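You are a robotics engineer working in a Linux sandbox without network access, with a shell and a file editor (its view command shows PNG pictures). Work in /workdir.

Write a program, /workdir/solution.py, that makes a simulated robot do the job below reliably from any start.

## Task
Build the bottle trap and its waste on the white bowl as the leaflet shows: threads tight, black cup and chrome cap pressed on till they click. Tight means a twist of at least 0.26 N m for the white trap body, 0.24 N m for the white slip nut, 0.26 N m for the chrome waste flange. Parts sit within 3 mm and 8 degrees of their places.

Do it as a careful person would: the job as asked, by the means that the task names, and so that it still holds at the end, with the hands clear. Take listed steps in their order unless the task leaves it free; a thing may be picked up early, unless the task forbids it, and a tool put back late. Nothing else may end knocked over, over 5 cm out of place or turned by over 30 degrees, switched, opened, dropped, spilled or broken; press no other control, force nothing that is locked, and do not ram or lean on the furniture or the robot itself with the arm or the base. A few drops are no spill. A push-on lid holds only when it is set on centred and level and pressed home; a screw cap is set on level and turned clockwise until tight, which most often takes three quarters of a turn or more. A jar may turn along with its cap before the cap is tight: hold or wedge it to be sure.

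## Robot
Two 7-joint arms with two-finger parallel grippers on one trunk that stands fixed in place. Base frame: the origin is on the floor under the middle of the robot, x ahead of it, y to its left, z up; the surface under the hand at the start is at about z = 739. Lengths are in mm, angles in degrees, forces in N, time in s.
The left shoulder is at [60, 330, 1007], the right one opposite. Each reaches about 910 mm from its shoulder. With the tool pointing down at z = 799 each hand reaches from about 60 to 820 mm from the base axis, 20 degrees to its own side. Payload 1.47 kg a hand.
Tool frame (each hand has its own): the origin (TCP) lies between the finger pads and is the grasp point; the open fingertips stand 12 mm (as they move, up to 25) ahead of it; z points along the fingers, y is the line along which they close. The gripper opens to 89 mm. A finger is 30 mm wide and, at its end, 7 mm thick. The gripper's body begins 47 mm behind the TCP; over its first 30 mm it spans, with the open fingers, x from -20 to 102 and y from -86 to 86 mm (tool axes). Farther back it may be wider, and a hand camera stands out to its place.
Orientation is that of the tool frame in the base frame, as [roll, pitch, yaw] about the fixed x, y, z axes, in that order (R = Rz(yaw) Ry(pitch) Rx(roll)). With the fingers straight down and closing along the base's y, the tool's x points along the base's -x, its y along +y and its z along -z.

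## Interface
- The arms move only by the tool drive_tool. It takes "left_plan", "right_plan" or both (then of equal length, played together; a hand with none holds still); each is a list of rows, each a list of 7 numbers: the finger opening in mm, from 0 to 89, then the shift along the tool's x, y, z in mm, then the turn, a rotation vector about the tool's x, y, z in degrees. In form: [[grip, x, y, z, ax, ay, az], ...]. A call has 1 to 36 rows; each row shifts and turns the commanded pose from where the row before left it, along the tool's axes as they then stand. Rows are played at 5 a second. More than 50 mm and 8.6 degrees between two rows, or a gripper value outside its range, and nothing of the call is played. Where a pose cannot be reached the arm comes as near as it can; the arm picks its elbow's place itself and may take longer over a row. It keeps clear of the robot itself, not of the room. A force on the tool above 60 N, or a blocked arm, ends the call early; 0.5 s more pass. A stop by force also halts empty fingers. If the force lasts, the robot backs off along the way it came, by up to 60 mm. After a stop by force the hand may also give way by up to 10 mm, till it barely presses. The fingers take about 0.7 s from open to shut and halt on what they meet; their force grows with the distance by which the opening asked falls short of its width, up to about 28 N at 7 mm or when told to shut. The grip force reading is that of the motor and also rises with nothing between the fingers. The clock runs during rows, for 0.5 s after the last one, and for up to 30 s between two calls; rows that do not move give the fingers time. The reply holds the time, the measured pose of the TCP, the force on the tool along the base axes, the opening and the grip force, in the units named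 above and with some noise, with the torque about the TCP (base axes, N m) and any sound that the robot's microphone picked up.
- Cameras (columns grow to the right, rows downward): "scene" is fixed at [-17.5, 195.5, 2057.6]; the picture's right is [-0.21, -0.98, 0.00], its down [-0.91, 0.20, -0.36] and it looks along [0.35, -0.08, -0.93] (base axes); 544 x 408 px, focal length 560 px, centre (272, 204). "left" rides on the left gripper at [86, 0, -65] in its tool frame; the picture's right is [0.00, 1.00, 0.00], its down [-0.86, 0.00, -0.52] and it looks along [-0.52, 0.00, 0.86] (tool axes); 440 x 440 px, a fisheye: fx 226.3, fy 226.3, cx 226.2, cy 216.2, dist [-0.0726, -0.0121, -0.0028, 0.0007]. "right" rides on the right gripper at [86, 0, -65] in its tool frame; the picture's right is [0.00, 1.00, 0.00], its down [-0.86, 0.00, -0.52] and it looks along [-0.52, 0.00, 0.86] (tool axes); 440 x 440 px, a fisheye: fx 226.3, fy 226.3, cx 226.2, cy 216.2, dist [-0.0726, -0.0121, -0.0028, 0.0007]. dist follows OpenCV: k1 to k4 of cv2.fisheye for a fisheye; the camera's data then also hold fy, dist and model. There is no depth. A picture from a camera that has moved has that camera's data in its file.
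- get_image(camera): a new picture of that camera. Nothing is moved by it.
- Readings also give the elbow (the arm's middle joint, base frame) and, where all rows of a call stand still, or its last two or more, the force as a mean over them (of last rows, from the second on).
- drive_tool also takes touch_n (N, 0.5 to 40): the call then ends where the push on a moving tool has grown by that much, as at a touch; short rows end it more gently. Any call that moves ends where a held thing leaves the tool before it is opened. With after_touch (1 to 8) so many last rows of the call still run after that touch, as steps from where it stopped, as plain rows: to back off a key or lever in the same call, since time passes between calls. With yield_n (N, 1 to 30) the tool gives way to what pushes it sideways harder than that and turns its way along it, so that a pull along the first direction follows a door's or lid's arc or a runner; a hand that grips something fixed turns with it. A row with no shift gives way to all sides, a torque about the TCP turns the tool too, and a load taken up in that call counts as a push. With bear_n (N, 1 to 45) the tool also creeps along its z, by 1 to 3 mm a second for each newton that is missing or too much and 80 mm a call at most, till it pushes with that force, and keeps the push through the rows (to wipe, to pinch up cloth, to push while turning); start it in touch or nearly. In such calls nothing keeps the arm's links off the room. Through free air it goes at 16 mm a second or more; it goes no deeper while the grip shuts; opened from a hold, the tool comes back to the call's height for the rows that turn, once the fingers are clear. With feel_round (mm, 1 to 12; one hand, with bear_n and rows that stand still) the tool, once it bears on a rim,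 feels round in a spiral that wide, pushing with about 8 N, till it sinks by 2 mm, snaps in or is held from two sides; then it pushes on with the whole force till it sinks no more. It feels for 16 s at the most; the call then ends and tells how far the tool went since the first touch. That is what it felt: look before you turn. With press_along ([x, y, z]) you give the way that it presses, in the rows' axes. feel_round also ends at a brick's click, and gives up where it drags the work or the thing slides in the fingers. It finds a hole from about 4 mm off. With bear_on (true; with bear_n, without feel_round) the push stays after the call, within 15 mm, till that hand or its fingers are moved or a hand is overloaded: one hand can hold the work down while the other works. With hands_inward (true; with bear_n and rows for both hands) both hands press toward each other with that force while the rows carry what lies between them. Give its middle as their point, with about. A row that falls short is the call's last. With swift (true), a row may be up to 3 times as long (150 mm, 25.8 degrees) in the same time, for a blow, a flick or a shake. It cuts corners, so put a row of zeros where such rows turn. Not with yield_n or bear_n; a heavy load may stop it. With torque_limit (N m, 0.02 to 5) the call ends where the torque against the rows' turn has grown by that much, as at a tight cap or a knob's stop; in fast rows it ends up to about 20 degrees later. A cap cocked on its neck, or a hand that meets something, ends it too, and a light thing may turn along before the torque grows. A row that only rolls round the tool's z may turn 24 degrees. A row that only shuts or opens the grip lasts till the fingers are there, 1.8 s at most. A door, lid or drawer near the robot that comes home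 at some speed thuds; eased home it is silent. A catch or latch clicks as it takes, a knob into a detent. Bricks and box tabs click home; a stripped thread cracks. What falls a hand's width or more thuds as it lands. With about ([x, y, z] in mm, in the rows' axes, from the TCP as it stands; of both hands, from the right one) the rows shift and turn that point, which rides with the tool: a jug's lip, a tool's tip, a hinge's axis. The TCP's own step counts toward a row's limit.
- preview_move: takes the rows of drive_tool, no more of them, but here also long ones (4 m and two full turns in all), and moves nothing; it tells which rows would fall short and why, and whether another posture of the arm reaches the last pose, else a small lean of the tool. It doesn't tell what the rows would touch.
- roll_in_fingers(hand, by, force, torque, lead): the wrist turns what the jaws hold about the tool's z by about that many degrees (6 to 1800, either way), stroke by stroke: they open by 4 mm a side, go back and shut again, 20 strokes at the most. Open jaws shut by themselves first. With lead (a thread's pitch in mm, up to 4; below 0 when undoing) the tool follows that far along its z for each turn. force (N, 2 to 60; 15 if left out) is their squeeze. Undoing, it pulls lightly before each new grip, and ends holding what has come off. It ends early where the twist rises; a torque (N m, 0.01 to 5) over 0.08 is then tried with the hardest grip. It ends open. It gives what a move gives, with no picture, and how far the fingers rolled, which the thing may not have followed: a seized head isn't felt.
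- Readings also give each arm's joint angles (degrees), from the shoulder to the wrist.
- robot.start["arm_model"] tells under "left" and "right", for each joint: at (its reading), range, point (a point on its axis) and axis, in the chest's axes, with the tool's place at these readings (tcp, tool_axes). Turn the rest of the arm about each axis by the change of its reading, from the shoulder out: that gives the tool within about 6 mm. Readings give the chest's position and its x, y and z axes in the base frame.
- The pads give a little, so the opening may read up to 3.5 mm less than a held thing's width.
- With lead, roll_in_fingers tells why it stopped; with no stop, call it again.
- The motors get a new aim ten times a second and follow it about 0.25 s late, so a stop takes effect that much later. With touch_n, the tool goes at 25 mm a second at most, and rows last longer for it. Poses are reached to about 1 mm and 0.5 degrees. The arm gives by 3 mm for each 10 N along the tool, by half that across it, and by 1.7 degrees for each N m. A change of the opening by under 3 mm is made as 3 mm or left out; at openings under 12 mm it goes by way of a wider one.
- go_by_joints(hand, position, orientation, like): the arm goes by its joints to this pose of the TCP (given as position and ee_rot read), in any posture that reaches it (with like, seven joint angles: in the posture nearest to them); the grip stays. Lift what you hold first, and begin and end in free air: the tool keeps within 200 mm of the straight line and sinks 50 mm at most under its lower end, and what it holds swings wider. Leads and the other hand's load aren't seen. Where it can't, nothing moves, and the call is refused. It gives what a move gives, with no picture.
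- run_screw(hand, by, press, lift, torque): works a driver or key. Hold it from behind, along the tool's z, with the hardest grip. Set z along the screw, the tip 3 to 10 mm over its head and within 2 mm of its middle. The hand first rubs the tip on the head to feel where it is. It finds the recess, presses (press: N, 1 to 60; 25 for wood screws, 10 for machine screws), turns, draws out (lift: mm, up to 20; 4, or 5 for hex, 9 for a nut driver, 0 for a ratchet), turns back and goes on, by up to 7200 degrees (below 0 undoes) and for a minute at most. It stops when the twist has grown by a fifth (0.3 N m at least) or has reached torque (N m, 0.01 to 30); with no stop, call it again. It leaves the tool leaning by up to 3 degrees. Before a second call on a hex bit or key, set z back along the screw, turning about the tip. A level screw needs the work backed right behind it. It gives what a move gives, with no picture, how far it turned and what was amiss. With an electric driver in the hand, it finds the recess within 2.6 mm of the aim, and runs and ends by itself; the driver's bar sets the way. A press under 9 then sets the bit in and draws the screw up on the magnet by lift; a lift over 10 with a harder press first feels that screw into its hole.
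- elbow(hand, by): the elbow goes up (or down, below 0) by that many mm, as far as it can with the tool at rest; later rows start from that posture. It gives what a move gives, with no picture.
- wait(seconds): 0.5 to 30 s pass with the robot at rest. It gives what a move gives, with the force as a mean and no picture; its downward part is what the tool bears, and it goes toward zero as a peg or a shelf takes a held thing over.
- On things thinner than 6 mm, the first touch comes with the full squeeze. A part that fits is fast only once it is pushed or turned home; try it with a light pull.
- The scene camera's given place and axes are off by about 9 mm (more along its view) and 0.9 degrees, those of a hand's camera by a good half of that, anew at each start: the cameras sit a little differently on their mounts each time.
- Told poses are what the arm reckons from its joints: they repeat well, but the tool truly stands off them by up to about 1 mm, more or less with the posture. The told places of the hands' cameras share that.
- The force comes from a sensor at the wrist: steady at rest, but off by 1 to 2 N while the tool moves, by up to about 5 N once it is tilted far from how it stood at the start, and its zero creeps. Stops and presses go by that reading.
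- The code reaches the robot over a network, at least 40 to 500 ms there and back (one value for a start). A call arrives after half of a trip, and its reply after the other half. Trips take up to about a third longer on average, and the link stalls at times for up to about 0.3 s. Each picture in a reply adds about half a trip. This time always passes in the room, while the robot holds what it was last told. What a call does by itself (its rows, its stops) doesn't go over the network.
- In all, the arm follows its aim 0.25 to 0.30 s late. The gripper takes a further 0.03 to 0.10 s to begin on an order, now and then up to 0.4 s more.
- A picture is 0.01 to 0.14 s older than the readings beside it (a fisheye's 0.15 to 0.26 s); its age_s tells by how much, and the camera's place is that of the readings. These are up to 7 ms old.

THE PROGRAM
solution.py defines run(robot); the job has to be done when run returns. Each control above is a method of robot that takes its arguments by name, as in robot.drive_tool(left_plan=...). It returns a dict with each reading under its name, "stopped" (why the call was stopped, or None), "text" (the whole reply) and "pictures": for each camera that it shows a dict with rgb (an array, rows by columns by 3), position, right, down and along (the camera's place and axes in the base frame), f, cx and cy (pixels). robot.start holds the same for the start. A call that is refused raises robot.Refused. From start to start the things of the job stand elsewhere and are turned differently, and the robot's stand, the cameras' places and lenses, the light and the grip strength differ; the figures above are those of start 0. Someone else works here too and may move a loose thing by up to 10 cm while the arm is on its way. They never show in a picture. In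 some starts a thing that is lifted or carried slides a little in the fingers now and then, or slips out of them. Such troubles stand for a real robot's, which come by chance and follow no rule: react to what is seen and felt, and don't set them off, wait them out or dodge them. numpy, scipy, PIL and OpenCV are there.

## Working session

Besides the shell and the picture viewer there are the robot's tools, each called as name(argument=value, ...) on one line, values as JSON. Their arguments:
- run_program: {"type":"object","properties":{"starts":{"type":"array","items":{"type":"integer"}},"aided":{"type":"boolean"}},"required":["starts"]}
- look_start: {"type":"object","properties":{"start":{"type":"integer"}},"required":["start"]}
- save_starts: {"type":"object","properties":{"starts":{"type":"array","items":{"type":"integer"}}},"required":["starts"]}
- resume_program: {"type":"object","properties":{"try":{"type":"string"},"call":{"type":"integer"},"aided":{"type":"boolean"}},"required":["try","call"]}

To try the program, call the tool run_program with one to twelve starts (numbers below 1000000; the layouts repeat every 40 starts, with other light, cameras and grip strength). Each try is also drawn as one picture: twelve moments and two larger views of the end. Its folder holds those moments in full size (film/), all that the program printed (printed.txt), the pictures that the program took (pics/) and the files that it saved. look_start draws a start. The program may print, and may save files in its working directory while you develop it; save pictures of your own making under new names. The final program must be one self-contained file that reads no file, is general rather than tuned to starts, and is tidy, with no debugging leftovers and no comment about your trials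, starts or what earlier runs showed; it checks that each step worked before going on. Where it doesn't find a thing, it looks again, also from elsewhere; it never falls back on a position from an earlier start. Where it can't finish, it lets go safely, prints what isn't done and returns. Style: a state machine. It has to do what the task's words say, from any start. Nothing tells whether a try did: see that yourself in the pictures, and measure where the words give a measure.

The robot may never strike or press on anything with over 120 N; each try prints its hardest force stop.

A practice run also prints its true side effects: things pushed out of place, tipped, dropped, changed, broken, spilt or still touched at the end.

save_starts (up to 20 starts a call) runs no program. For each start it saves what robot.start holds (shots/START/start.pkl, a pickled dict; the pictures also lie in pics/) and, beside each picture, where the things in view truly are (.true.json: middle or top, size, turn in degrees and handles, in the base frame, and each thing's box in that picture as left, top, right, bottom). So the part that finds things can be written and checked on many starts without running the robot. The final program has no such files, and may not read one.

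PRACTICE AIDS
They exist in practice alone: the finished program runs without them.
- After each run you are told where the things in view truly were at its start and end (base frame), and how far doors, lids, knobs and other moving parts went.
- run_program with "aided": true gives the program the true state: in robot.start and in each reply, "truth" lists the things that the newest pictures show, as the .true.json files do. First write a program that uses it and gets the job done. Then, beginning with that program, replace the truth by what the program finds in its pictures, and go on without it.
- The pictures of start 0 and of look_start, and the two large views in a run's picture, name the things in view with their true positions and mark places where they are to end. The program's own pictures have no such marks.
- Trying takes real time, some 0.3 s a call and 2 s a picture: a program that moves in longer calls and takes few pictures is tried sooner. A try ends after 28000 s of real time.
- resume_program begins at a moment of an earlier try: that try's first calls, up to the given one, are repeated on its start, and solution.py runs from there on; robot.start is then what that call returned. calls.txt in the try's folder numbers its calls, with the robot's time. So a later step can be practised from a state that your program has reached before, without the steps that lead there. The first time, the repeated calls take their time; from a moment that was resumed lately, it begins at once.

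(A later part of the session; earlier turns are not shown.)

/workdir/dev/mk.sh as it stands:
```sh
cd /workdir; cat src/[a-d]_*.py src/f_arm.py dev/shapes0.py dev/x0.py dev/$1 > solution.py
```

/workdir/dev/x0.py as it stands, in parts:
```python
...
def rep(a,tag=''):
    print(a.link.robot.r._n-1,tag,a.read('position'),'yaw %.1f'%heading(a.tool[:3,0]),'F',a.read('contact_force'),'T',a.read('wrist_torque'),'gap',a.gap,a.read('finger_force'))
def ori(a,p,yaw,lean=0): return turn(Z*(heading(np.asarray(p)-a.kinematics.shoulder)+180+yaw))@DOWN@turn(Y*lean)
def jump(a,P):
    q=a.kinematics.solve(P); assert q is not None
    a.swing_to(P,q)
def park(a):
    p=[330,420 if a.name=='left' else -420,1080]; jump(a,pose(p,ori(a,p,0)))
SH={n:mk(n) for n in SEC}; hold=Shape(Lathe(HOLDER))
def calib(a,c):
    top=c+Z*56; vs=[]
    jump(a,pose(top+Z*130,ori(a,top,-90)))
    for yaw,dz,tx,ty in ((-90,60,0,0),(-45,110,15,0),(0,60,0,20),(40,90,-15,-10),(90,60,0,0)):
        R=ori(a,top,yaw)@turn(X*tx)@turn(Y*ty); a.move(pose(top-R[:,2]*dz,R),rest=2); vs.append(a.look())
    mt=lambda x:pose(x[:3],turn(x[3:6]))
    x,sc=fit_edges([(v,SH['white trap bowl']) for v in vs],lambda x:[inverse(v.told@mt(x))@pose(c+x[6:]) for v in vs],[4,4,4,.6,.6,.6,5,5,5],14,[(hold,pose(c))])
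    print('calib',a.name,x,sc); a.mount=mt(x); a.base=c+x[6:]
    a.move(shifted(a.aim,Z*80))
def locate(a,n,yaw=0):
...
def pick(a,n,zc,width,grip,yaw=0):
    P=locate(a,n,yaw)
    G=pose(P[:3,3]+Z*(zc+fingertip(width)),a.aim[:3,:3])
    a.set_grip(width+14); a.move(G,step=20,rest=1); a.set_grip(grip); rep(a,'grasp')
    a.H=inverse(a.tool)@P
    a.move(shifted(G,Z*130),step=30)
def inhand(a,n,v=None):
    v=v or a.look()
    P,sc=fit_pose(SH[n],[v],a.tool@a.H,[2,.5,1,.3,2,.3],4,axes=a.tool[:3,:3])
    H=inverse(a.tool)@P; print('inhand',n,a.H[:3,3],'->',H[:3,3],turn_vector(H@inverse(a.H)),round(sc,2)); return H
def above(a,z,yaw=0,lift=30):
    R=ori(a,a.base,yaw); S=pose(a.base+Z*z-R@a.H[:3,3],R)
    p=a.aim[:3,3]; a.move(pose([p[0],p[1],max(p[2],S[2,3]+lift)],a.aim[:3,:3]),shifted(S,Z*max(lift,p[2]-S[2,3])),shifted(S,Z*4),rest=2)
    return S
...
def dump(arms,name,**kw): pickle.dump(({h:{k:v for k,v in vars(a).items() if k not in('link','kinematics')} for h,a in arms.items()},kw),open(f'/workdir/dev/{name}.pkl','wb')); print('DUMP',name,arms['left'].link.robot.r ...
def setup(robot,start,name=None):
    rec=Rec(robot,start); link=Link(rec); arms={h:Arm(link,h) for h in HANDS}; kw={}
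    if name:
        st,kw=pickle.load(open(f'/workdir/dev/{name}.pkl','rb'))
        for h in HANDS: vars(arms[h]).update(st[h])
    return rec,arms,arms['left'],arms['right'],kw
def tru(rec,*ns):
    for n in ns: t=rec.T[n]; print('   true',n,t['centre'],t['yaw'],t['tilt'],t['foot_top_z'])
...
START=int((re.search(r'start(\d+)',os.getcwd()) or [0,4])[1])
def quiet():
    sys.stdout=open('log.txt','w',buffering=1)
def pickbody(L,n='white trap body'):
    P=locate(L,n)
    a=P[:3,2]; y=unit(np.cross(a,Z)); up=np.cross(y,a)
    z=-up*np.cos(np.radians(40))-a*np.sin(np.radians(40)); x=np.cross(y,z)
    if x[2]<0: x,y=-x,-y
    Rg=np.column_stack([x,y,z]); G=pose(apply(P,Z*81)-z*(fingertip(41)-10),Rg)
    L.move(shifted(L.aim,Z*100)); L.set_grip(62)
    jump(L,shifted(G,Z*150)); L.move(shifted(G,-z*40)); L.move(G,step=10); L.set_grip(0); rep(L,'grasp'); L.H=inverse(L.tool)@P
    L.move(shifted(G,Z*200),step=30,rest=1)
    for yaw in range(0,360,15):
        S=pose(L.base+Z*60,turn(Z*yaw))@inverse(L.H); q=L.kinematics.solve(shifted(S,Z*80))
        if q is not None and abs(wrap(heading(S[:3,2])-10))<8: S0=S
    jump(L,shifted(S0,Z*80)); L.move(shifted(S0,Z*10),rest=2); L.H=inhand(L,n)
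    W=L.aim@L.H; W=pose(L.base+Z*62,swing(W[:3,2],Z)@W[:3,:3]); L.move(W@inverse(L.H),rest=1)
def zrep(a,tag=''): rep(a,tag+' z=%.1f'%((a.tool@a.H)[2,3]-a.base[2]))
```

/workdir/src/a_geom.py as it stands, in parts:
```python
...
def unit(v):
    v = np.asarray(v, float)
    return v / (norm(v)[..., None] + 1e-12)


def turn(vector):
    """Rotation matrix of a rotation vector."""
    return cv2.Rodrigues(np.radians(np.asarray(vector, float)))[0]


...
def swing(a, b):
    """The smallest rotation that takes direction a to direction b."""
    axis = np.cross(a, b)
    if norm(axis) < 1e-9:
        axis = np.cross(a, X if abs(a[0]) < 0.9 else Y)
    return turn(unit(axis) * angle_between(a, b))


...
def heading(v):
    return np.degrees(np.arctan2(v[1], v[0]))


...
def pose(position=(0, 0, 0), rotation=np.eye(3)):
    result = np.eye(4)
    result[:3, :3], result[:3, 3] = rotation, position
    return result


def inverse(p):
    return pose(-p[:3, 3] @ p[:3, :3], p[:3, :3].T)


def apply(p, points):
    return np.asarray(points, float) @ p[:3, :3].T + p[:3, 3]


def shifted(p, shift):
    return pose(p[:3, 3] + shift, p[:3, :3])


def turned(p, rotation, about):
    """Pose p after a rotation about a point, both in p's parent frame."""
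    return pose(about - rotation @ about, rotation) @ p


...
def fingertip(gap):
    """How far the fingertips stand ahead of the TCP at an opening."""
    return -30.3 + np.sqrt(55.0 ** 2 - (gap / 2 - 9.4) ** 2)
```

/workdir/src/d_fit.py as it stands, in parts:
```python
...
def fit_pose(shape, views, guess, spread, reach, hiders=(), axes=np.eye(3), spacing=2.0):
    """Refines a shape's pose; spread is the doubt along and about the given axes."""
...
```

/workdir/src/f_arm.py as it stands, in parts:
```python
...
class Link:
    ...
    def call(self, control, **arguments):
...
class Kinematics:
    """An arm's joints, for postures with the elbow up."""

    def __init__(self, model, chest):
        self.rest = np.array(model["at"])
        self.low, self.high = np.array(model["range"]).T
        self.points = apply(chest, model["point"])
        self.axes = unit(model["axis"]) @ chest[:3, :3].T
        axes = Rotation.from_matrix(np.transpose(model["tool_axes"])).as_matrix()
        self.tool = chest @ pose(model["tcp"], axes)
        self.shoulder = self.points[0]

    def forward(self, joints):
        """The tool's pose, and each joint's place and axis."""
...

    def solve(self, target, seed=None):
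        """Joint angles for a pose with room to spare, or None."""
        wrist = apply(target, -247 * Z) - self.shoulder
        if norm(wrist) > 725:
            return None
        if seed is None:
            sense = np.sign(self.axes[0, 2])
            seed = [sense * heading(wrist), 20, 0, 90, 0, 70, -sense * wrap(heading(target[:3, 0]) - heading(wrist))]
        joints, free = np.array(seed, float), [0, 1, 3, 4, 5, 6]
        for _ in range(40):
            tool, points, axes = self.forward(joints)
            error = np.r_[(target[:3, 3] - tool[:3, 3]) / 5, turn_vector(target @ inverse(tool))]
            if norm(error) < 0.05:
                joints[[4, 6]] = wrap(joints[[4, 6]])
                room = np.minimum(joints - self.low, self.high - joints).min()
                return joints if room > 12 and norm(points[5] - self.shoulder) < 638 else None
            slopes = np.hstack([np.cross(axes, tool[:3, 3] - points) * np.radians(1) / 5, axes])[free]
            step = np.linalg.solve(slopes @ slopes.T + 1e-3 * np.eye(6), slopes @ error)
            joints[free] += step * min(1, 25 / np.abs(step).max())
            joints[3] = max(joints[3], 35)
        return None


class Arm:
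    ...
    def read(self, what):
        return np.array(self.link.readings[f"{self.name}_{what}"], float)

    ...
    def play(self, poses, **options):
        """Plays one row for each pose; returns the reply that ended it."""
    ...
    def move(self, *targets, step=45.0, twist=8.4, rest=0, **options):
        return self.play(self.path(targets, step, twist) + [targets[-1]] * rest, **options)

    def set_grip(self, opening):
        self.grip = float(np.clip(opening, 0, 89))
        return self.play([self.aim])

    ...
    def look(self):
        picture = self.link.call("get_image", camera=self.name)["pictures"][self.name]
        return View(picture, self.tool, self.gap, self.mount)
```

run_program(starts=[164,44,84,124], aided=true)

```text
start 164: the program ran to its end; ended at 171 s after 132 calls; force stops 0; side effects: tr seal is still touched; picture: runs/013_start164/film.png
truly, at the start (base frame, mm): green bowl seal middle [615.0, 60.0, 756.0], turned 135.0 degrees; grey inlet pipe middle [547.0, -109.0, 799.0], turned -69.0 degrees; blue cone washer middle [371.0, 266.0, 756.0], turned -57.0 degrees; yellow basin gasket middle [373.0, -126.0, 757.0], turned 146.0 degrees; teal hair catcher middle [392.0, -222.0, 773.0], turned -165.0 degrees; white trap body middle [544.0, 228.0, 776.0], turned -43.0 degrees; white slip nut middle [348.0, -42.0, 761.0], turned -105.0 degrees; black waste cup middle [568.0, -322.0, 774.0], turned 61.0 degrees; chrome waste flange middle [464.0, -309.0, 767.0], turned -160.0 degrees; chrome waste cap middle [493.0, -206.0, 761.0], turned 85.0 degrees; white trap bowl middle [532.0, -13.0, 779.0], turned -89.0 degrees; trap parts board middle [487.0, -13.0, 755.0], turned -89.0 degrees
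truly, at the end (base frame, mm): green bowl seal middle [541.0, 6.0, 912.0], turned -35.0 degrees; grey inlet pipe middle [547.0, -109.0, 799.0], turned -69.0 degrees; blue cone washer middle [372.0, 266.0, 756.0], turned -57.0 degrees; yellow basin gasket middle [373.0, -126.0, 757.0], turned 146.0 degrees; teal hair catcher middle [392.0, -222.0, 773.0], turned -165.0 degrees; white trap body middle [556.0, 237.0, 776.0], turned -42.0 degrees; white slip nut middle [349.0, -42.0, 761.0], turned -105.0 degrees; black waste cup middle [568.0, -322.0, 774.0], turned 61.0 degrees; chrome waste flange middle [464.0, -309.0, 767.0], turned -160.0 degrees; chrome waste cap middle [493.0, -206.0, 761.0], turned 85.0 degrees; white trap bowl middle [531.0, -13.0, 779.0], turned -90.0 degrees; trap parts board middle [487.0, -13.0, 755.0], turned -89.0 degrees; trap leaflet middle [787.0, -21.0, 875.0], turned -88.0 degrees

start 44: the program ran to its end; ended at 181 s after 146 calls; force stops 0; side effects: none; picture: runs/013_start44/film.png
truly, at the start (base frame, mm): green bowl seal middle [615.0, 60.0, 756.0], turned 135.0 degrees; grey inlet pipe middle [547.0, -109.0, 799.0], turned -69.0 degrees; blue cone washer middle [371.0, 266.0, 756.0], turned -57.0 degrees; yellow basin gasket middle [373.0, -126.0, 757.0], turned 146.0 degrees; teal hair catcher middle [392.0, -222.0, 773.0], turned -165.0 degrees; white trap body middle [544.0, 231.0, 776.0], turned -42.0 degrees; white slip nut middle [348.0, -42.0, 761.0], turned -105.0 degrees; black waste cup middle [568.0, -322.0, 774.0], turned 61.0 degrees; chrome waste flange middle [464.0, -309.0, 767.0], turned -160.0 degrees; chrome waste cap middle [493.0, -206.0, 761.0], turned 85.0 degrees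; white trap bowl middle [532.0, -13.0, 779.0], turned -89.0 degrees; trap parts board middle [487.0, -13.0, 755.0], turned -89.0 degrees
truly, at the end (base frame, mm): grey inlet pipe middle [547.0, -109.0, 799.0], turned -69.0 degrees; blue cone washer middle [372.0, 266.0, 756.0], turned -57.0 degrees; yellow basin gasket middle [373.0, -126.0, 757.0], turned 146.0 degrees; teal hair catcher middle [392.0, -222.0, 773.0], turned -165.0 degrees; white trap body middle [531.0, -26.0, 841.0], turned -96.0 degrees; white slip nut middle [349.0, -42.0, 761.0], turned -105.0 degrees; black waste cup middle [568.0, -322.0, 774.0], turned 61.0 degrees; chrome waste flange middle [464.0, -309.0, 767.0], turned -160.0 degrees; chrome waste cap middle [493.0, -207.0, 761.0], turned 85.0 degrees; white trap bowl middle [533.0, -13.0, 779.0], turned -99.0 degrees; trap parts board middle [487.0, -14.0, 755.0], turned -89.0 degrees; trap leaflet middle [787.0, -21.0, 875.0], turned -88.0 degrees

start 84: the program ran to its end; ended at 168 s after 132 calls; force stops 0; side effects: none; picture: runs/013_start84/film.png
truly, at the start (base frame, mm): green bowl seal middle [615.0, 60.0, 756.0], turned 135.0 degrees; grey inlet pipe middle [547.0, -109.0, 799.0], turned -69.0 degrees; blue cone washer middle [371.0, 266.0, 756.0], turned -57.0 degrees; yellow basin gasket middle [373.0, -126.0, 757.0], turned 146.0 degrees; teal hair catcher middle [392.0, -222.0, 773.0], turned -165.0 degrees; white trap body middle [543.0, 230.0, 776.0], turned -42.0 degrees; white slip nut middle [348.0, -42.0, 761.0], turned -105.0 degrees; black waste cup middle [568.0, -322.0, 774.0], turned 61.0 degrees; chrome waste flange middle [464.0, -309.0, 767.0], turned -160.0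 degrees; chrome waste cap middle [493.0, -206.0, 761.0], turned 85.0 degrees; white trap bowl middle [532.0, -13.0, 779.0], turned -89.0 degrees; trap parts board middle [487.0, -13.0, 755.0], turned -89.0 degrees; trap leaflet middle [787.0, -21.0, 875.0], turned -88.0 degrees
truly, at the end (base frame, mm): grey inlet pipe middle [547.0, -109.0, 799.0], turned -69.0 degrees; blue cone washer middle [372.0, 266.0, 756.0], turned -57.0 degrees; yellow basin gasket middle [373.0, -126.0, 757.0], turned 146.0 degrees; teal hair catcher middle [392.0, -222.0, 773.0], turned -165.0 degrees; white trap body middle [527.0, -26.0, 841.0], turned -111.0 degrees; white slip nut middle [349.0, -42.0, 761.0], turned -105.0 degrees; black waste cup middle [568.0, -322.0, 774.0], turned 61.0 degrees; chrome waste flange middle [464.0, -309.0, 767.0], turned -160.0 degrees; chrome waste cap middle [493.0, -206.0, 761.0], turned 85.0 degrees; white trap bowl middle [532.0, -13.0, 779.0], turned -96.0 degrees; trap parts board middle [487.0, -14.0, 755.0], turned -89.0 degrees; trap leaflet middle [787.0, -21.0, 875.0], turned -88.0 degrees

start 124: the program ran to its end; ended at 172 s after 141 calls; force stops 0; side effects: none; picture: runs/013_start124/film.png
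truly, at the start (base frame, mm): green bowl seal middle [615.0, 60.0, 756.0], turned 135.0 degrees; grey inlet pipe middle [547.0, -109.0, 799.0], turned -69.0 degrees; blue cone washer middle [371.0, 266.0, 756.0], turned -57.0 degrees; yellow basin gasket middle [373.0, -126.0, 757.0], turned 146.0 degrees; teal hair catcher middle [392.0, -222.0, 773.0], turned -165.0 degrees; white trap body middle [543.0, 230.0, 776.0], turned -42.0 degrees; white slip nut middle [348.0, -42.0, 761.0], turned -105.0 degrees; black waste cup middle [568.0, -322.0, 774.0], turned 61.0 degrees; chrome waste flange middle [464.0, -309.0, 767.0], turned -160.0 degrees; chrome waste cap middle [493.0, -206.0, 761.0], turned 85.0 degrees; white trap bowl middle [532.0, -13.0, 779.0], turned -89.0 degrees; trap parts board middle [487.0, -13.0, 755.0], turned -89.0 degrees; trap leaflet middle [787.0, -21.0, 875.0], turned -88.0 degrees
truly, at the end (base frame, mm): green bowl seal middle [615.0, 60.0, 756.0], turned 135.0 degrees; grey inlet pipe middle [547.0, -109.0, 799.0], turned -69.0 degrees; blue cone washer middle [372.0, 266.0, 756.0], turned -57.0 degrees; yellow basin gasket middle [373.0, -126.0, 757.0], turned 146.0 degrees; teal hair catcher middle [392.0, -222.0, 773.0], turned -165.0 degrees; white trap body middle [528.0, -26.0, 841.0], turned -108.0 degrees; white slip nut middle [349.0, -42.0, 761.0], turned -105.0 degrees; black waste cup middle [568.0, -322.0, 774.0], turned 61.0 degrees; chrome waste flange middle [464.0, -309.0, 767.0], turned -160.0 degrees; chrome waste cap middle [493.0, -207.0, 761.0], turned 85.0 degrees; white trap bowl middle [532.0, -13.0, 779.0], turned -119.0 degrees; trap parts board middle [487.0, -14.0, 755.0], turned -89.0 degrees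; trap leaflet middle [787.0, -21.0, 875.0], turned -88.0 degrees
```

```bash
cd /workdir; cut -c1-170 runs/013_start44/log.txt; for s in 164 84 124; do echo == $s; grep -v "^calib" runs/013_start$s/log.txt | cut -c1-150 | head -16; done
```

```text
calib right [ 0.07 -1.03 -6.72 -0.54 -0.1   0.92 -0.07  0.05  0.58] 0.9196725961460291
calib left [-3.06  2.31 10.58 -0.39  0.14 -0.63 -0.15  0.35  0.44] 0.880802823089662
locate green bowl seal [614.85  59.77 751.44] 0.9
35 grasp [615.5  59.5 780.6] yaw -26.1 F [-1.   0.3  5.3] T [ 0.01  0.08 -0.03] gap 24.1 27.7
   true green bowl seal [532.0, -13.0, 816.0] 125.0 0 [811.0, 820.0]
38  z=59.8 [532.5 -13.2 840.4] yaw -36.0 F [ 0.3 -0.3  0.3] T [ 0.05  0.05 -0.01] gap 24.1 27.9
   true green bowl seal [532.0, -13.0, 814.0] 125.0 0 [809.0, 818.0]
41  z=58.8 [532.8 -13.6 839.4] yaw -36.0 F [ 0.3 -0.4  1.8] T [ 0.02  0.   -0.01] gap 25.8 0.1
   true green bowl seal [532.0, -13.0, 810.0] 127.0 1 [805.0, 815.0]
43  z=58.6 [532.2 -12.7 839.2] yaw -36.0 F [ 0.3 -1.3  2.5] T [ 0.05  0.01 -0.01] gap 31.3 0.5
   true green bowl seal [532.0, -12.0, 810.0] 127.0 0 [805.0, 815.0]
45  z=58.2 [532.  -12.7 838.8] yaw -36.0 F [-0.2 -0.8  2.2] T [0.08 0.03 0.  ] gap 36.0 0.0
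   true green bowl seal [532.0, -12.0, 810.0] 127.0 0 [805.0, 815.0]
47  z=57.7 [532.  -12.7 838.3] yaw -36.0 F [ 0.1 -0.8  1.2] T [ 0.09  0.01 -0.01] gap 40.8 0.1
   true green bowl seal [532.0, -12.0, 810.0] 127.0 0 [805.0, 815.0]
49  z=57.7 [532.  -12.7 838.3] yaw -36.0 F [ 0.2 -0.4  0.2] T [0.05 0.03 0.  ] gap 45.9 0.0
   true green bowl seal [532.0, -13.0, 810.0] 127.0 1 [805.0, 815.0]
51  z=57.8 [532.  -12.8 838.4] yaw -36.0 F [ 0.1 -0.5  0.1] T [ 0.07  0.02 -0.01] gap 50.7 0.0
   true green bowl seal [532.0, -13.0, 810.0] 127.0 1 [805.0, 815.0]
53  z=57.8 [532.  -12.8 838.4] yaw -36.0 F [ 0.3 -0.3  0.4] T [0.04 0.04 0.  ] gap 56.1 0.2
   true green bowl seal [532.0, -13.0, 810.0] 127.0 1 [805.0, 815.0]
55  z=57.8 [532.  -12.8 838.4] yaw -36.0 F [ 0.  -0.5  0.2] T [0.07 0.   0.  ] gap 63.9 0.0
   true green bowl seal [532.0, -13.0, 810.0] 127.0 1 [805.0, 815.0]
   true white trap bowl [532.0, -12.0, 779.0] -89.0 0 [751.0, 807.0]
  # 61 drive_tool ["stopped in row 7 (left hand): the force on the tool changed by as much as was asked; the commanded pose now lies on the row's line, as far along as th
seal top 63.236031653402506
60  [532.4 -12.5 838.7] yaw -36.0 F [-0.2  0.1  1.1] T [0.04 0.03 0.  ] gap 36.0 0.0
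   true green bowl seal [532.0, -13.0, 810.0] 127.0 1 [805.0, 815.0]
   true white trap bowl [532.0, -12.0, 779.0] -89.0 0 [751.0, 807.0]
locate white trap body [561.42 270.88 781.71] 0.89
74 grasp [501.3 203.4 784.9] yaw 48.4 F [ 0.  -0.6  0. ] T [ 0.01  0.   -0.01] gap 41.1 27.8
inhand white trap body [61.77  0.27 66.05] -> [62.14  0.02 65.27] [0.25 1.48 0.28] 0.88
  # 81 drive_tool ["stopped in row 15 (left hand): the force on the tool changed by as much as was asked; the commanded pose now lies on the row's line, as far along as t
80  z=51.9 [519.8 -14.9 892.7] yaw -170.5 F [-0.5 -0.7  0.2] T [-0.05  0.02  0.05] gap 41.1 27.3
   true white trap body [533.0, 1.0, 845.0] 89.0 0 [803.0, 887.0]
   true green bowl seal [533.0, -13.0, 810.0] 127.0 1 [805.0, 815.0]
DUMP s_body_44 86
87  [532.  -12.1 895.8] yaw 118.9 F [ 0.4 -0.5  0.3] T [ 0.09  0.07 -0.01] gap 41.5 27.6
89 turn 20 [532.2 -12.3 895.7] yaw 99.1 F [-0.2 -0.4  3.8] T [0.11 0.11 0.01] gap 41.5 27.6
90 turn 40 [532.1 -12.5 895.6] yaw 78.9 F [0.7 0.  3.8] T [0.15 0.07 0.01] gap 41.5 28.6
91 turn 60 [532.1 -12.8 895.5] yaw 59.0 F [0.7 0.2 3.4] T [0.12 0.03 0.01] gap 41.5 27.5
92 turn 80 [532.4 -12.9 895.4] yaw 39.2 F [0.5 0.1 4.5] T [0.13 0.08 0.  ] gap 41.5 27.9
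   true white trap body [546.0, -11.0, 844.0] 9.0 0 [802.0, 887.0]
   true white trap bowl [532.0, -13.0, 779.0] -90.0 0 [751.0, 807.0]
94 turn 20 [532.4 -13.2 895.2] yaw 19.1 F [0.5 0.6 4.7] T [0.14 0.06 0.02] gap 41.5 27.8
95 turn 40 [532.6 -13.  895.1] yaw -0.9 F [ 0.6 -0.2  4.4] T [ 0.07 -0.06  0.  ] gap 41.5 27.8
96 turn 60 [532.3 -13.3 894.9] yaw -20.7 F [ 0.3 -0.2  4.6] T [ 0.14  0.06 -0.01] gap 41.5 27.5
97 turn 80 [532.5 -13.  894.9] yaw -40.9 F [ 0.4 -0.9  4.6] T [ 0.2  -0.06  0.01] gap 41.5 28.1
   true white trap body [537.0, -26.0, 844.0] -71.0 0 [802.0, 886.0]
   true white trap bowl [532.0, -13.0, 779.0] -92.0 0 [751.0, 807.0]
99 turn 20 [532.  -13.6 894.8] yaw -60.9 F [ 0.3 -0.9  4.5] T [0.08 0.07 0.01] gap 41.5 27.6
100 turn 40 [532.3 -14.1 894.7] yaw -80.9 F [0.1 0.1 5. ] T [0.06 0.07 0.  ] gap 41.5 27.8
101 turn 60 [531.8 -13.6 894.5] yaw -101.0 F [-0.4 -0.8  5.1] T [0.09 0.19 0.01] gap 41.5 28.4
102 turn 80 [531.7 -13.6 894.4] yaw -120.9 F [-0.2  0.1  3.8] T [0.08 0.04 0.01] gap 41.5 27.8
   true white trap body [520.0, -20.0, 843.0] -151.0 0 [801.0, 885.0]
   true white trap bowl [532.0, -13.0, 779.0] -93.0 0 [751.0, 807.0]
104 turn 20 [531.7 -13.4 894.1] yaw -140.7 F [ 0.3 -0.7  4.9] T [0.11 0.08 0.02] gap 41.5 27.7
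105 turn 40 [531.7 -13.2 894. ] yaw -160.8 F [-0.2 -0.9  4.9] T [0.1  0.05 0.  ] gap 41.5 27.6
106 turn 60 [532.3 -13.5 894.2] yaw 178.9 F [ 0.  -0.8  3.4] T [-0.03  0.03  0.  ] gap 41.5 28.0
107 turn 80 [531.9 -13.3 893.9] yaw 159.1 F [-0.5  0.8  5.1] T [0.15 0.08 0.01] gap 41.5 27.9
   true white trap body [524.0, -3.0, 843.0] 129.0 0 [801.0, 885.0]
   true white trap bowl [532.0, -13.0, 779.0] -94.0 0 [751.0, 807.0]
113 turn 20 [532.6 -13.2 891. ] yaw -160.8 F [-1.   0.6  7.5] T [0.17 0.17 0.01] gap 42.2 27.5
114 turn 40 [533.  -13.1 890.6] yaw 179.1 F [0.  0.5 8.4] T [0.22 0.02 0.02] gap 42.2 27.5
115 turn 60 [533.1 -13.2 890.4] yaw 159.4 F [0.  0.6 8.2] T [ 0.24 -0.04  0.  ] gap 42.2 28.1
   true white trap body [538.0, 0.0, 842.0] 69.0 0 [800.0, 885.0]
   true white trap bowl [533.0, -13.0, 779.0] -95.0 0 [751.0, 807.0]
122 turn 20 [533.4 -13.4 887.1] yaw -160.7 F [-3.   2.4 11.6] T [0.29 0.18 0.01] gap 41.5 28.4
123 turn 40 [533.1 -13.8 887. ] yaw 179.2 F [-2.3  3.1 13. ] T [0.32 0.12 0.03] gap 41.5 27.8
124 turn 60 [533.1 -13.7 886.8] yaw 159.1 F [-2.3  3.1 13. ] T [0.32 0.06 0.03] gap 41.5 28.4
   true white trap body [547.0, -11.0, 842.0] 10.0 1 [799.0, 884.0]
   true white trap bowl [533.0, -13.0, 779.0] -95.0 1 [751.0, 808.0]
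131 turn 20 [532.8 -14.  886.1] yaw -160.9 F [-3.6  4.  22.3] T [0.35 0.21 0.01] gap 41.5 27.9
132 turn 40 [533.2 -14.1 885.8] yaw 179.1 F [-4.3  4.1 23.9] T [0.39 0.07 0.02] gap 41.5 27.7
133 turn 60 [533.9 -14.5 885.9] yaw 159.3 F [-3.3  3.5 24.5] T [0.24 0.03 0.02] gap 41.5 28.1
   true white trap body [543.0, -25.0, 841.0] -51.0 1 [798.0, 885.0]
   true white trap bowl [533.0, -13.0, 780.0] -95.0 1 [751.0, 808.0]
140 turn 20 [533.3 -14.7 885.5] yaw -160.6 F [-7.6  6.6 30.9] T [0.65 0.36 0.21] gap 42.2 28.2
141 turn 40 [534.2 -14.9 885.7] yaw 179.6 F [-6.9  6.6 32. ] T [0.6  0.22 0.15] gap 41.5 27.1
142 turn 60 [534.8 -15.7 885.1] yaw 159.6 F [-4.4  6.2 33.2] T [0.29 0.31 0.18] gap 42.5 27.2
   true white trap body [533.0, -28.0, 841.0] -96.0 2 [798.0, 885.0]
   true white trap bowl [533.0, -13.0, 780.0] -99.0 2 [751.0, 809.0]
== 164
locate green bowl seal [614.4   59.57 750.97] 0.89
35 grasp [615.3  59.1 779.4] yaw -26.1 F [-0.1  0.8  4.1] T [-0.05  0.01  0.  ] gap 24.0 28.1
   true green bowl seal [532.0, -13.0, 816.0] 125.0 1 [811.0, 821.0]
38  z=59.6 [532.  -13.3 839.1] yaw -35.9 F [-0.1 -0.2  0.3] T [ 0.02 -0.02  0.01] gap 24.0 27.8
   true green bowl seal [532.0, -13.0, 814.0] 125.0 1 [809.0, 819.0]
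41  z=57.7 [532.5 -13.4 837.2] yaw -35.9 F [-0.2 -0.2  0. ] T [ 0.03 -0.04  0.01] gap 63.6 0.0
   true green bowl seal [521.0, -29.0, 847.0] 125.0 5 [839.0, 854.0]
   true white trap bowl [532.0, -13.0, 779.0] -89.0 0 [751.0, 807.0]
  # 46 drive_tool ['stopped in row 2 (left hand): the held thing left the tool; the commanded pose is now the measured one']
  # 47 drive_tool ["stopped in row 8 (left hand): the force on the tool changed by as much as was asked; the commanded pose now lies on the row's line
seal top 62.85383146027834
46  [532.4 -13.8 838. ] yaw -35.9 F [-0.1 -0.4  1.8] T [0.01 0.02 0.02] gap 35.6 0.0
   true green bowl seal [527.0, -17.0, 840.0] 126.0 9 [830.0, 851.0]
   true white trap bowl [531.0, -13.0, 779.0] -90.0 0 [751.0, 807.0]
locate white trap body [563.53 266.8  782.3 ] 0.8
60 grasp [501.4 199.5 789.2] yaw 45.9 F [-2.9 -2.1  9.6] T [ 0.26 -0.09  0.01] gap 54.0 23.3
== 84
locate green bowl seal [615.24  60.21 750.97] 0.84
35 grasp [615.   59.9 777.4] yaw -26.1 F [ 0.7 -0.5  1.8] T [0.   0.   0.01] gap 32.7 1.7
   true green bowl seal [532.0, -12.0, 817.0] 125.0 0 [812.0, 821.0]
38  z=60.1 [532.4 -12.3 838.1] yaw -36.1 F [-0.3 -0.3 -0.3] T [ 0.05 -0.05  0.  ] gap 32.7 1.3
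   true green bowl seal [532.0, -13.0, 814.0] 125.0 0 [810.0, 819.0]
41  z=57.9 [532.4 -13.1 835.9] yaw -36.1 F [-0.3  0.  -0.1] T [ 0.   -0.04  0.  ] gap 63.6 0.0
   true green bowl seal [532.0, -12.0, 808.0] 125.0 5 [801.0, 815.0]
   true white trap bowl [532.0, -13.0, 779.0] -89.0 0 [751.0, 807.0]
  # 47 drive_tool ["stopped in row 9 (left hand): the force on the tool changed by as much as was asked; the commanded pose now lies on the row's line
seal top 60.083205076959985
46  [533.8 -13.  835.7] yaw -36.2 F [-0.2 -0.2  0.9] T [ 0.09 -0.04  0.  ] gap 35.7 0.5
   true green bowl seal [533.0, -13.0, 806.0] 125.0 1 [801.0, 811.0]
   true white trap bowl [532.0, -13.0, 779.0] -89.0 0 [751.0, 807.0]
locate white trap body [562.04 269.94 781.91] 0.87
60 grasp [500.9 202.5 784.6] yaw 47.7 F [-0.3 -0.5  0. ] T [0.06 0.   0.03] gap 41.1 27.7
inhand white trap body [62.69  0.07 66.05] -> [62.33  0.66 65.53] [-0.26  0.52  0.19] 0.89
== 124
locate green bowl seal [613.75  60.44 750.06] 0.89
35 grasp [613.7  60.4 779.8] yaw -26.1 F [0.1 0.1 0.2] T [-0.01  0.02  0.01] gap 0.0 20.7
   true green bowl seal [615.0, 60.0, 756.0] 135.0 0 [751.0, 760.0]
38  z=59.5 [530.7 -12.6 839.7] yaw -36.0 F [0.  0.1 0.1] T [0.   0.01 0.  ] gap 0.0 21.3
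39  z=58.9 [530.8 -12.9 839.1] yaw -36.0 F [0.  0.1 0. ] T [-0.02  0.02  0.01] gap 0.0 21.1
40  z=57.9 [531.6 -13.1 838.1] yaw -36.0 F [ 0.3 -0.3 -0.1] T [0.03 0.04 0.  ] gap 0.0 20.7
41  z=57.6 [531.8 -13.1 837.8] yaw -36.0 F [ 0.2 -0.1  0.2] T [0.01 0.03 0.  ] gap 0.0 21.0
42  z=55.6 [530.7 -12.6 835.8] yaw -36.0 F [ 0.2 -0.2 -0.3] T [0.02 0.02 0.01] gap 0.0 21.5
43  z=55.4 [531.5 -12.9 835.6] yaw -36.0 F [0.  0.  0.1] T [0.   0.   0.01] gap 0.0 21.1
44  z=54.2 [531.3 -13.1 834.4] yaw -36.0 F [0.1 0.  0. ] T [0.01 0.02 0.02] gap 0.0 21.2
45  z=53.2 [531.3 -12.9 833.4] yaw -36.0 F [ 0.2 -0.1  0.1] T [0.02 0.02 0.01] gap 0.0 21.4
46  z=52.2 [531.2 -13.  832.4] yaw -36.0 F [ 0.1 -0.1  0.1] T [0.01 0.03 0.02] gap 0.0 20.6
47  z=51.0 [531.1 -13.  831.2] yaw -36.0 F [0.1 0.  0. ] T [0.02 0.02 0.01] gap 0.0 21.4
48  z=50.0 [531.3 -13.  830.2] yaw -36.0 F [ 0.  -0.2  0.4] T [0.03 0.02 0.01] gap 0.0 21.1
   true green bowl seal [615.0, 60.0, 756.0] 135.0 0 [751.0, 760.0]
50  z=50.0 [531.3 -13.  830.2] yaw -36.0 F [ 0.1 -0.1  0.3] T [0.02 0.04 0.01] gap 64.4 0.1
```

```bash
cd /workdir && for s in 84 124; do echo == $s; tail -15 runs/013_start$s/log.txt | cut -c1-150 ; done; ls runs/013_start44/pics | grep png | tr '\n' ' '; ls runs/013_start164/pics | grep png | tr '\n' ' '
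```

```text
== 84
108 turn 20 [533.5 -13.6 887.5] yaw -160.9 F [-1.9  2.1 12.1] T [0.25 0.23 0.02] gap 41.1 28.3
109 turn 40 [534.  -13.8 887.3] yaw 179.3 F [-2.2  2.4 13.9] T [0.32 0.12 0.01] gap 41.1 28.1
110 turn 60 [534.2 -13.9 886.9] yaw 159.1 F [-2.1  2.7 14.8] T [0.29 0.07 0.01] gap 41.1 27.4
   true white trap body [547.0, -11.0, 842.0] 11.0 1 [799.0, 884.0]
   true white trap bowl [533.0, -13.0, 779.0] -96.0 1 [751.0, 807.0]
117 turn 20 [534.8 -14.  886.5] yaw -160.9 F [-3.1  3.9 21. ] T [0.35 0.1  0.02] gap 41.7 27.6
118 turn 40 [535.4 -14.7 886.3] yaw 179.1 F [-3.9  3.5 22.7] T [0.34 0.12 0.02] gap 41.7 28.0
119 turn 60 [534.9 -14.8 886.1] yaw 159.2 F [-3.4  3.5 23.4] T [0.14 0.02 0.01] gap 41.7 27.3
   true white trap body [542.0, -25.0, 841.0] -51.0 1 [798.0, 884.0]
   true white trap bowl [533.0, -13.0, 779.0] -96.0 1 [751.0, 808.0]
126 turn 20 [534.7 -14.3 885.8] yaw -160.7 F [-6.9  6.2 32. ] T [0.52 0.24 0.01] gap 42.0 28.0
127 turn 40 [535.7 -15.1 885.8] yaw 179.3 F [-6.1  7.  32.4] T [0.53 0.12 0.01] gap 42.0 27.7
128 turn 60 [536.2 -15.9 885.9] yaw 159.2 F [-5.7  5.5 33.7] T [0.32 0.05 0.01] gap 42.3 27.8
   true white trap body [530.0, -28.0, 841.0] -111.0 2 [798.0, 885.0]
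   true white trap bowl [533.0, -14.0, 780.0] -96.0 2 [750.0, 809.0]
== 124
117 turn 20 [531.8 -13.3 888.5] yaw -160.7 F [-3.7  3.2 14.3] T [0.39 0.16 0.04] gap 41.3 28.2
118 turn 40 [531.7 -13.3 888.4] yaw 179.3 F [-4.   3.9 15.6] T [0.39 0.11 0.04] gap 41.3 28.1
119 turn 60 [532.5 -14.1 888.5] yaw 159.2 F [-3.5  4.  16.6] T [0.22 0.17 0.03] gap 41.3 28.2
   true white trap body [547.0, -11.0, 842.0] 12.0 1 [800.0, 885.0]
   true white trap bowl [533.0, -13.0, 780.0] -118.0 1 [751.0, 808.0]
126 turn 20 [532.6 -13.7 886.4] yaw -160.9 F [-5.1  5.  22.7] T [0.36 0.21 0.04] gap 41.6 27.4
127 turn 40 [533.1 -14.  886.5] yaw 179.4 F [-4.7  5.1 24.3] T [0.32 0.11 0.04] gap 41.6 27.9
128 turn 60 [533.4 -14.7 886.4] yaw 159.3 F [-4.7  5.  25.7] T [0.18 0.17 0.05] gap 42.0 27.6
   true white trap body [543.0, -24.0, 842.0] -48.0 1 [799.0, 885.0]
   true white trap bowl [533.0, -13.0, 780.0] -119.0 1 [751.0, 808.0]
135 turn 20 [533.3 -14.4 885.8] yaw -160.9 F [-8.   8.3 31.5] T [0.5  0.31 0.03] gap 42.0 28.1
136 turn 40 [533.3 -14.7 885.8] yaw 179.2 F [-7.2  7.2 32.8] T [0.41 0.26 0.04] gap 42.0 27.7
137 turn 60 [534.2 -15.6 885.7] yaw 158.9 F [-6.7  6.9 34.2] T [0.37 0.18 0.03] gap 42.0 27.5
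   true white trap body [530.0, -28.0, 842.0] -108.0 2 [799.0, 885.0]
   true white trap bowl [533.0, -13.0, 780.0] -119.0 2 [751.0, 809.0]
000_left.png 000_right.png 000_scene.png 005_right.png 007_right.png 010_right.png 012_right.png 015_right.png 021_left.png 023_left.png 026_left.png 028_left.png 031_left.png 036_left.png 038_left.png 047_left.png 049_left.png 051_left.png 053_left.png 055_left.png 058_left.png 060_left.png 062_left.png 064_left.png 068_left.png 074_left.png 079_left.png 081_left.png 094_left.png 100_left.png 112_left.png 118_left.png 123_left.png 129_left.png 138_left.png 148_left.png 158_left.png 169_left.png 000_left.png 000_right.png 000_scene.png 005_right.png 007_right.png 010_right.png 012_right.png 015_right.png 021_left.png 023_left.png 026_left.png 028_left.png 031_left.png 036_left.png 038_left.png 047_left.png 049_left.png 052_left.png 058_left.png 063_left.png 066_left.png 079_left.png 085_left.png 097_left.png 103_left.png 108_left.png 114_left.png 123_left.png 133_left.png 143_left.png 153_left.png 
```

```bash
cd /workdir && python3 - <<'EOF'
s=open('src/f_arm.py').read()
s=s.replace('''    def solve(self, target, seed=None):''','''    def give(self, joints, force, point):
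        """The shift and the turn by which the tool yields to a force at a point."""
        tool, points, axes = self.forward(joints)
        bends = axes * (np.sum(np.cross(point - points, force) * axes, axis=1) / self.STIFFNESS)[:, None]
        shift = np.cross(bends, tool[:3, 3] - points).sum(axis=0) + 0.15 * (force + tool[:3, 2] * (force @ tool[:3, 2]))
        return shift, np.degrees(bends.sum(axis=0)) + 0.0017 * np.cross(point - tool[:3, 3], force)

    def solve(self, target, seed=None):''')
s=s.replace('''    """An arm's joints, for postures with the elbow up."""
''','''    """An arm's joints, for postures with the elbow up."""

    STIFFNESS = np.array([1.5, 1.5, 1.0, 1.0, 1.0, 0.8, 0.8]) * 1e6
''')
s=s.replace('''    def set_grip(self, opening):''','''    def loaded(self, target, push, point=None):
        """The aim that keeps the tool at a pose while it pushes down at a point."""
        point = target[:3, 3] if point is None else point
        shift, bend = self.kinematics.give(self.read("joint angles"), Z * push, point)
        return pose(target[:3, 3] - shift, turn(-bend) @ target[:3, :3])

    def set_grip(self, opening):''')
open('src/f_arm.py','w').write(s)
s=open('dev/x0.py').read()
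s=s.replace("[4,4,4,.6,.6,.6,5,5,5]","[4,4,7,.6,.6,.6,5,5,5]").replace("def pickbody(L,n='white trap body'):","def pickbody(L,hd=10,n='white trap body'):").replace("heading(S[:3,2])-10","heading(S[:3,2])-hd").replace("l[:260]","l[:110]")
s+='''
def observe(a,z=170):
    sg=1 if a.name=='left' else -1
    zt=unit([.5,-sg,-.25]); y=unit(np.cross(zt,Z)); Rr=np.column_stack([np.cross(y,zt),y,zt])
    jump(a,pose(a.base+Z*z-zt*190,Rr))
def tighten(a,n,width,f0=8,tq=.1,strokes=4,forces=(20,30,40)):
    """hand open round the part, at the stroke's start"""
    rec=a.link.robot
    for k in range(strokes):
        G=a.aim; a.set_grip(0); a.move(a.loaded(G,f0),step=3); rep(a,'stroke'); y0=heading(a.tool[:3,0])
        r=a.play([a.loaded(turned(G,turn(-Z*8*i),G[:3,3]),f0+i*.06) for i in range(1,37)],torque_limit=tq); rep(a,'turned %.0f'%((y0-heading(a.tool[:3,0]))%360))
        a.look(); tru(rec,n,'white trap bowl')
        E=pose([*G[:2,3],a.tool[2,3]],turn(Z*(heading(a.tool[:3,0])-heading(G[:3,0])))@G[:3,:3])
        a.move(E,step=3); a.set_grip(width+12)
        ang=(heading(G[:3,0])-heading(E[:3,0])+20)%360-20; m=int(abs(ang)/23)+1
        a.play([E@pose(rotation=turn(-Z*ang*(i+1)/m)) for i in range(m)]+[E@pose(rotation=turn(-Z*ang))])
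        if r['stopped']: break
    G=a.aim; a.set_grip(0)
    for f in forces:
        a.move(a.loaded(G,f),step=3); rep(a,'press %d'%f)
        for i in range(5):
            G=turned(G,turn(-Z*6),G[:3,3]); a.move(a.loaded(G,f),twist=3.1); rep(a)
            if a.read('wrist_torque')[2]>.36: break
        a.look(); tru(rec,n,'white trap bowl')
        if a.read('wrist_torque')[2]>.36: break
    a.move(G,step=4); rep(a,'unloaded'); a.set_grip(width+12)
def ring(a,n,w,g):
    P=locate(a,n)
    G=pose(P[:3,3]+Z*26,a.aim[:3,:3]); a.set_grip(w+12); a.move(G,step=20,rest=1); a.set_grip(g); a.play([a.aim]); rep(a,'grasp'); a.H=inverse(a.tool)@P
    a.move(shifted(G,Z*130),step=30)
def ease(a,w,d=2.0):
    rows=[[float(g),0,0,0,0,0,0] for g in np.arange(a.gap+d,w+8,d)]; a.grip=rows[-1][0]
    a.link.call('drive_tool',**{a.name+'_plan':rows})
def push(a,forces,tag=''):
    G=pose([*a.aim[:2,3],a.tool[2,3]],a.aim[:3,:3])
    for f in forces:
        a.move(a.loaded(G,f),step=3); zrep(a,tag+' push %d'%f); G[2,3]=a.tool[2,3]
    a.move(G,step=5); zrep(a)
def seat(a,n,z,depth,xy=None,fit=True,yaw=0):
    S=above(a,z,yaw)
    if fit: a.H=inhand(a,n)
    W=a.aim@a.H; p=a.base+Z*(z+3)
    if xy is not None: p[:2]=xy
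    W=pose(p,swing(W[:3,2],Z)@W[:3,:3]); a.move(W@inverse(a.H),rest=1)
    if depth: a.move(shifted(a.aim,-Z*depth),step=2,touch_n=4); zrep(a,'seat')
def seetop(a,n,z,spread=(1.5,1.5,3,1.5,1.5,.01)):
    sh=SH[n]; top=a.base+Z*(z+sh.height); vs=[]
    a.grip=89
    for yaw in (-45,45):
        a.move(pose(top+Z*45,ori(a,top,yaw)),rest=2); vs.append(a.look())
    P,sc=fit_pose(sh,vs,pose(a.base+Z*z),spread,6); print('seetop',n,P[:3,3]-a.base,apply(P,Z*sh.height)-a.base,round(sc,2)); return P
'''
open('dev/x0.py','w').write(s)
EOF
cat > dev/e10.py <<'EOF'
def run(robot):
    quiet(); rec,arms,L,R,_=setup(robot,4); v=START//40%4
    c=np.array(rec.T['white trap bowl']['centre'])-Z*28
    park(L); calib(R,c); park(R); calib(L,c); observe(R)
    n='green bowl seal'; ring(L,n,52,(32,30,35,38)[v]); S=above(L,56); L.move(shifted(S,Z*1),rest=1); L.look(); tru(rec,n)
    ease(L,52); zrep(L); L.move(shifted(L.aim,Z*30),rest=1); L.look(); tru(rec,n)
    L.set_grip(38); L.H=pose(Z*(fingertip(38)+9)); L.move(pose(L.base+Z*(68+fingertip(38)),L.aim[:3,:3]),rest=1); L.move(shifted(L.aim,-Z*16),step=2,touch_n=3); zrep(L); push(L,(8,16,25))
    L.move(shifted(L.aim,Z*30),rest=1); L.look(); tru(rec,n,'white trap bowl'); L.move(shifted(L.aim,Z*80)); L.grip=89
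    n='white trap body'; pickbody(L,(10,-20,-60,40)[v])
    L.move(shifted(L.aim,-Z*16),step=1,touch_n=3); zrep(L)
    L.set_grip(62); L.move(shifted(L.aim,-L.aim[:3,2]*40),rest=1); L.look(); tru(rec,n,'green bowl seal')
    L.move(shifted(L.aim,Z*60)); top=L.base+Z*136
    jump(L,pose(top+Z*90,ori(L,top,150))); L.move(pose(top+Z*7,L.aim[:3,:3]),step=20,rest=1)
    tighten(L,n,41.5); L.move(shifted(L.aim,Z*60)); jump(L,pose(top+Z*60,ori(L,top,0))); B=seetop(L,n,47); zb=B[2,3]-L.base[2]
    dump(arms,f's_body_{START}')
    n='grey inlet pipe'; pick(L,n,75,32,0); L.move(shifted(L.aim,Z*30)); seat(L,n,zb+84,70); R.look(); tru(rec,n); push(L,(10,20)); zp=(L.tool@L.H)[2,3]-L.base[2]
    L.set_grip(46); L.move(shifted(L.aim,Z*60)); P=seetop(L,n,zp); R.look(); tru(rec,n); L.move(shifted(L.aim,Z*20+Y*120))
    dump(arms,f's_pipe_{START}',P=P,zb=zb,zp=zp)
    n='blue cone washer'; ring(L,n,42,(26,24,28,30)[v]); seat(L,n,zp+95-2,0,apply(P,Z*95)[:2],False); L.look(); R.look(); tru(rec,n); ease(L,42); zrep(L); R.look(); tru(rec,n)
    L.move(shifted(L.aim,Z*40),rest=1); L.look(); tru(rec,n,'grey inlet pipe')
    dump(arms,f's_washer_{START}',P=P,zb=zb,zp=zp)
EOF
sh dev/mk.sh e10.py
```

```text
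(no output)
```

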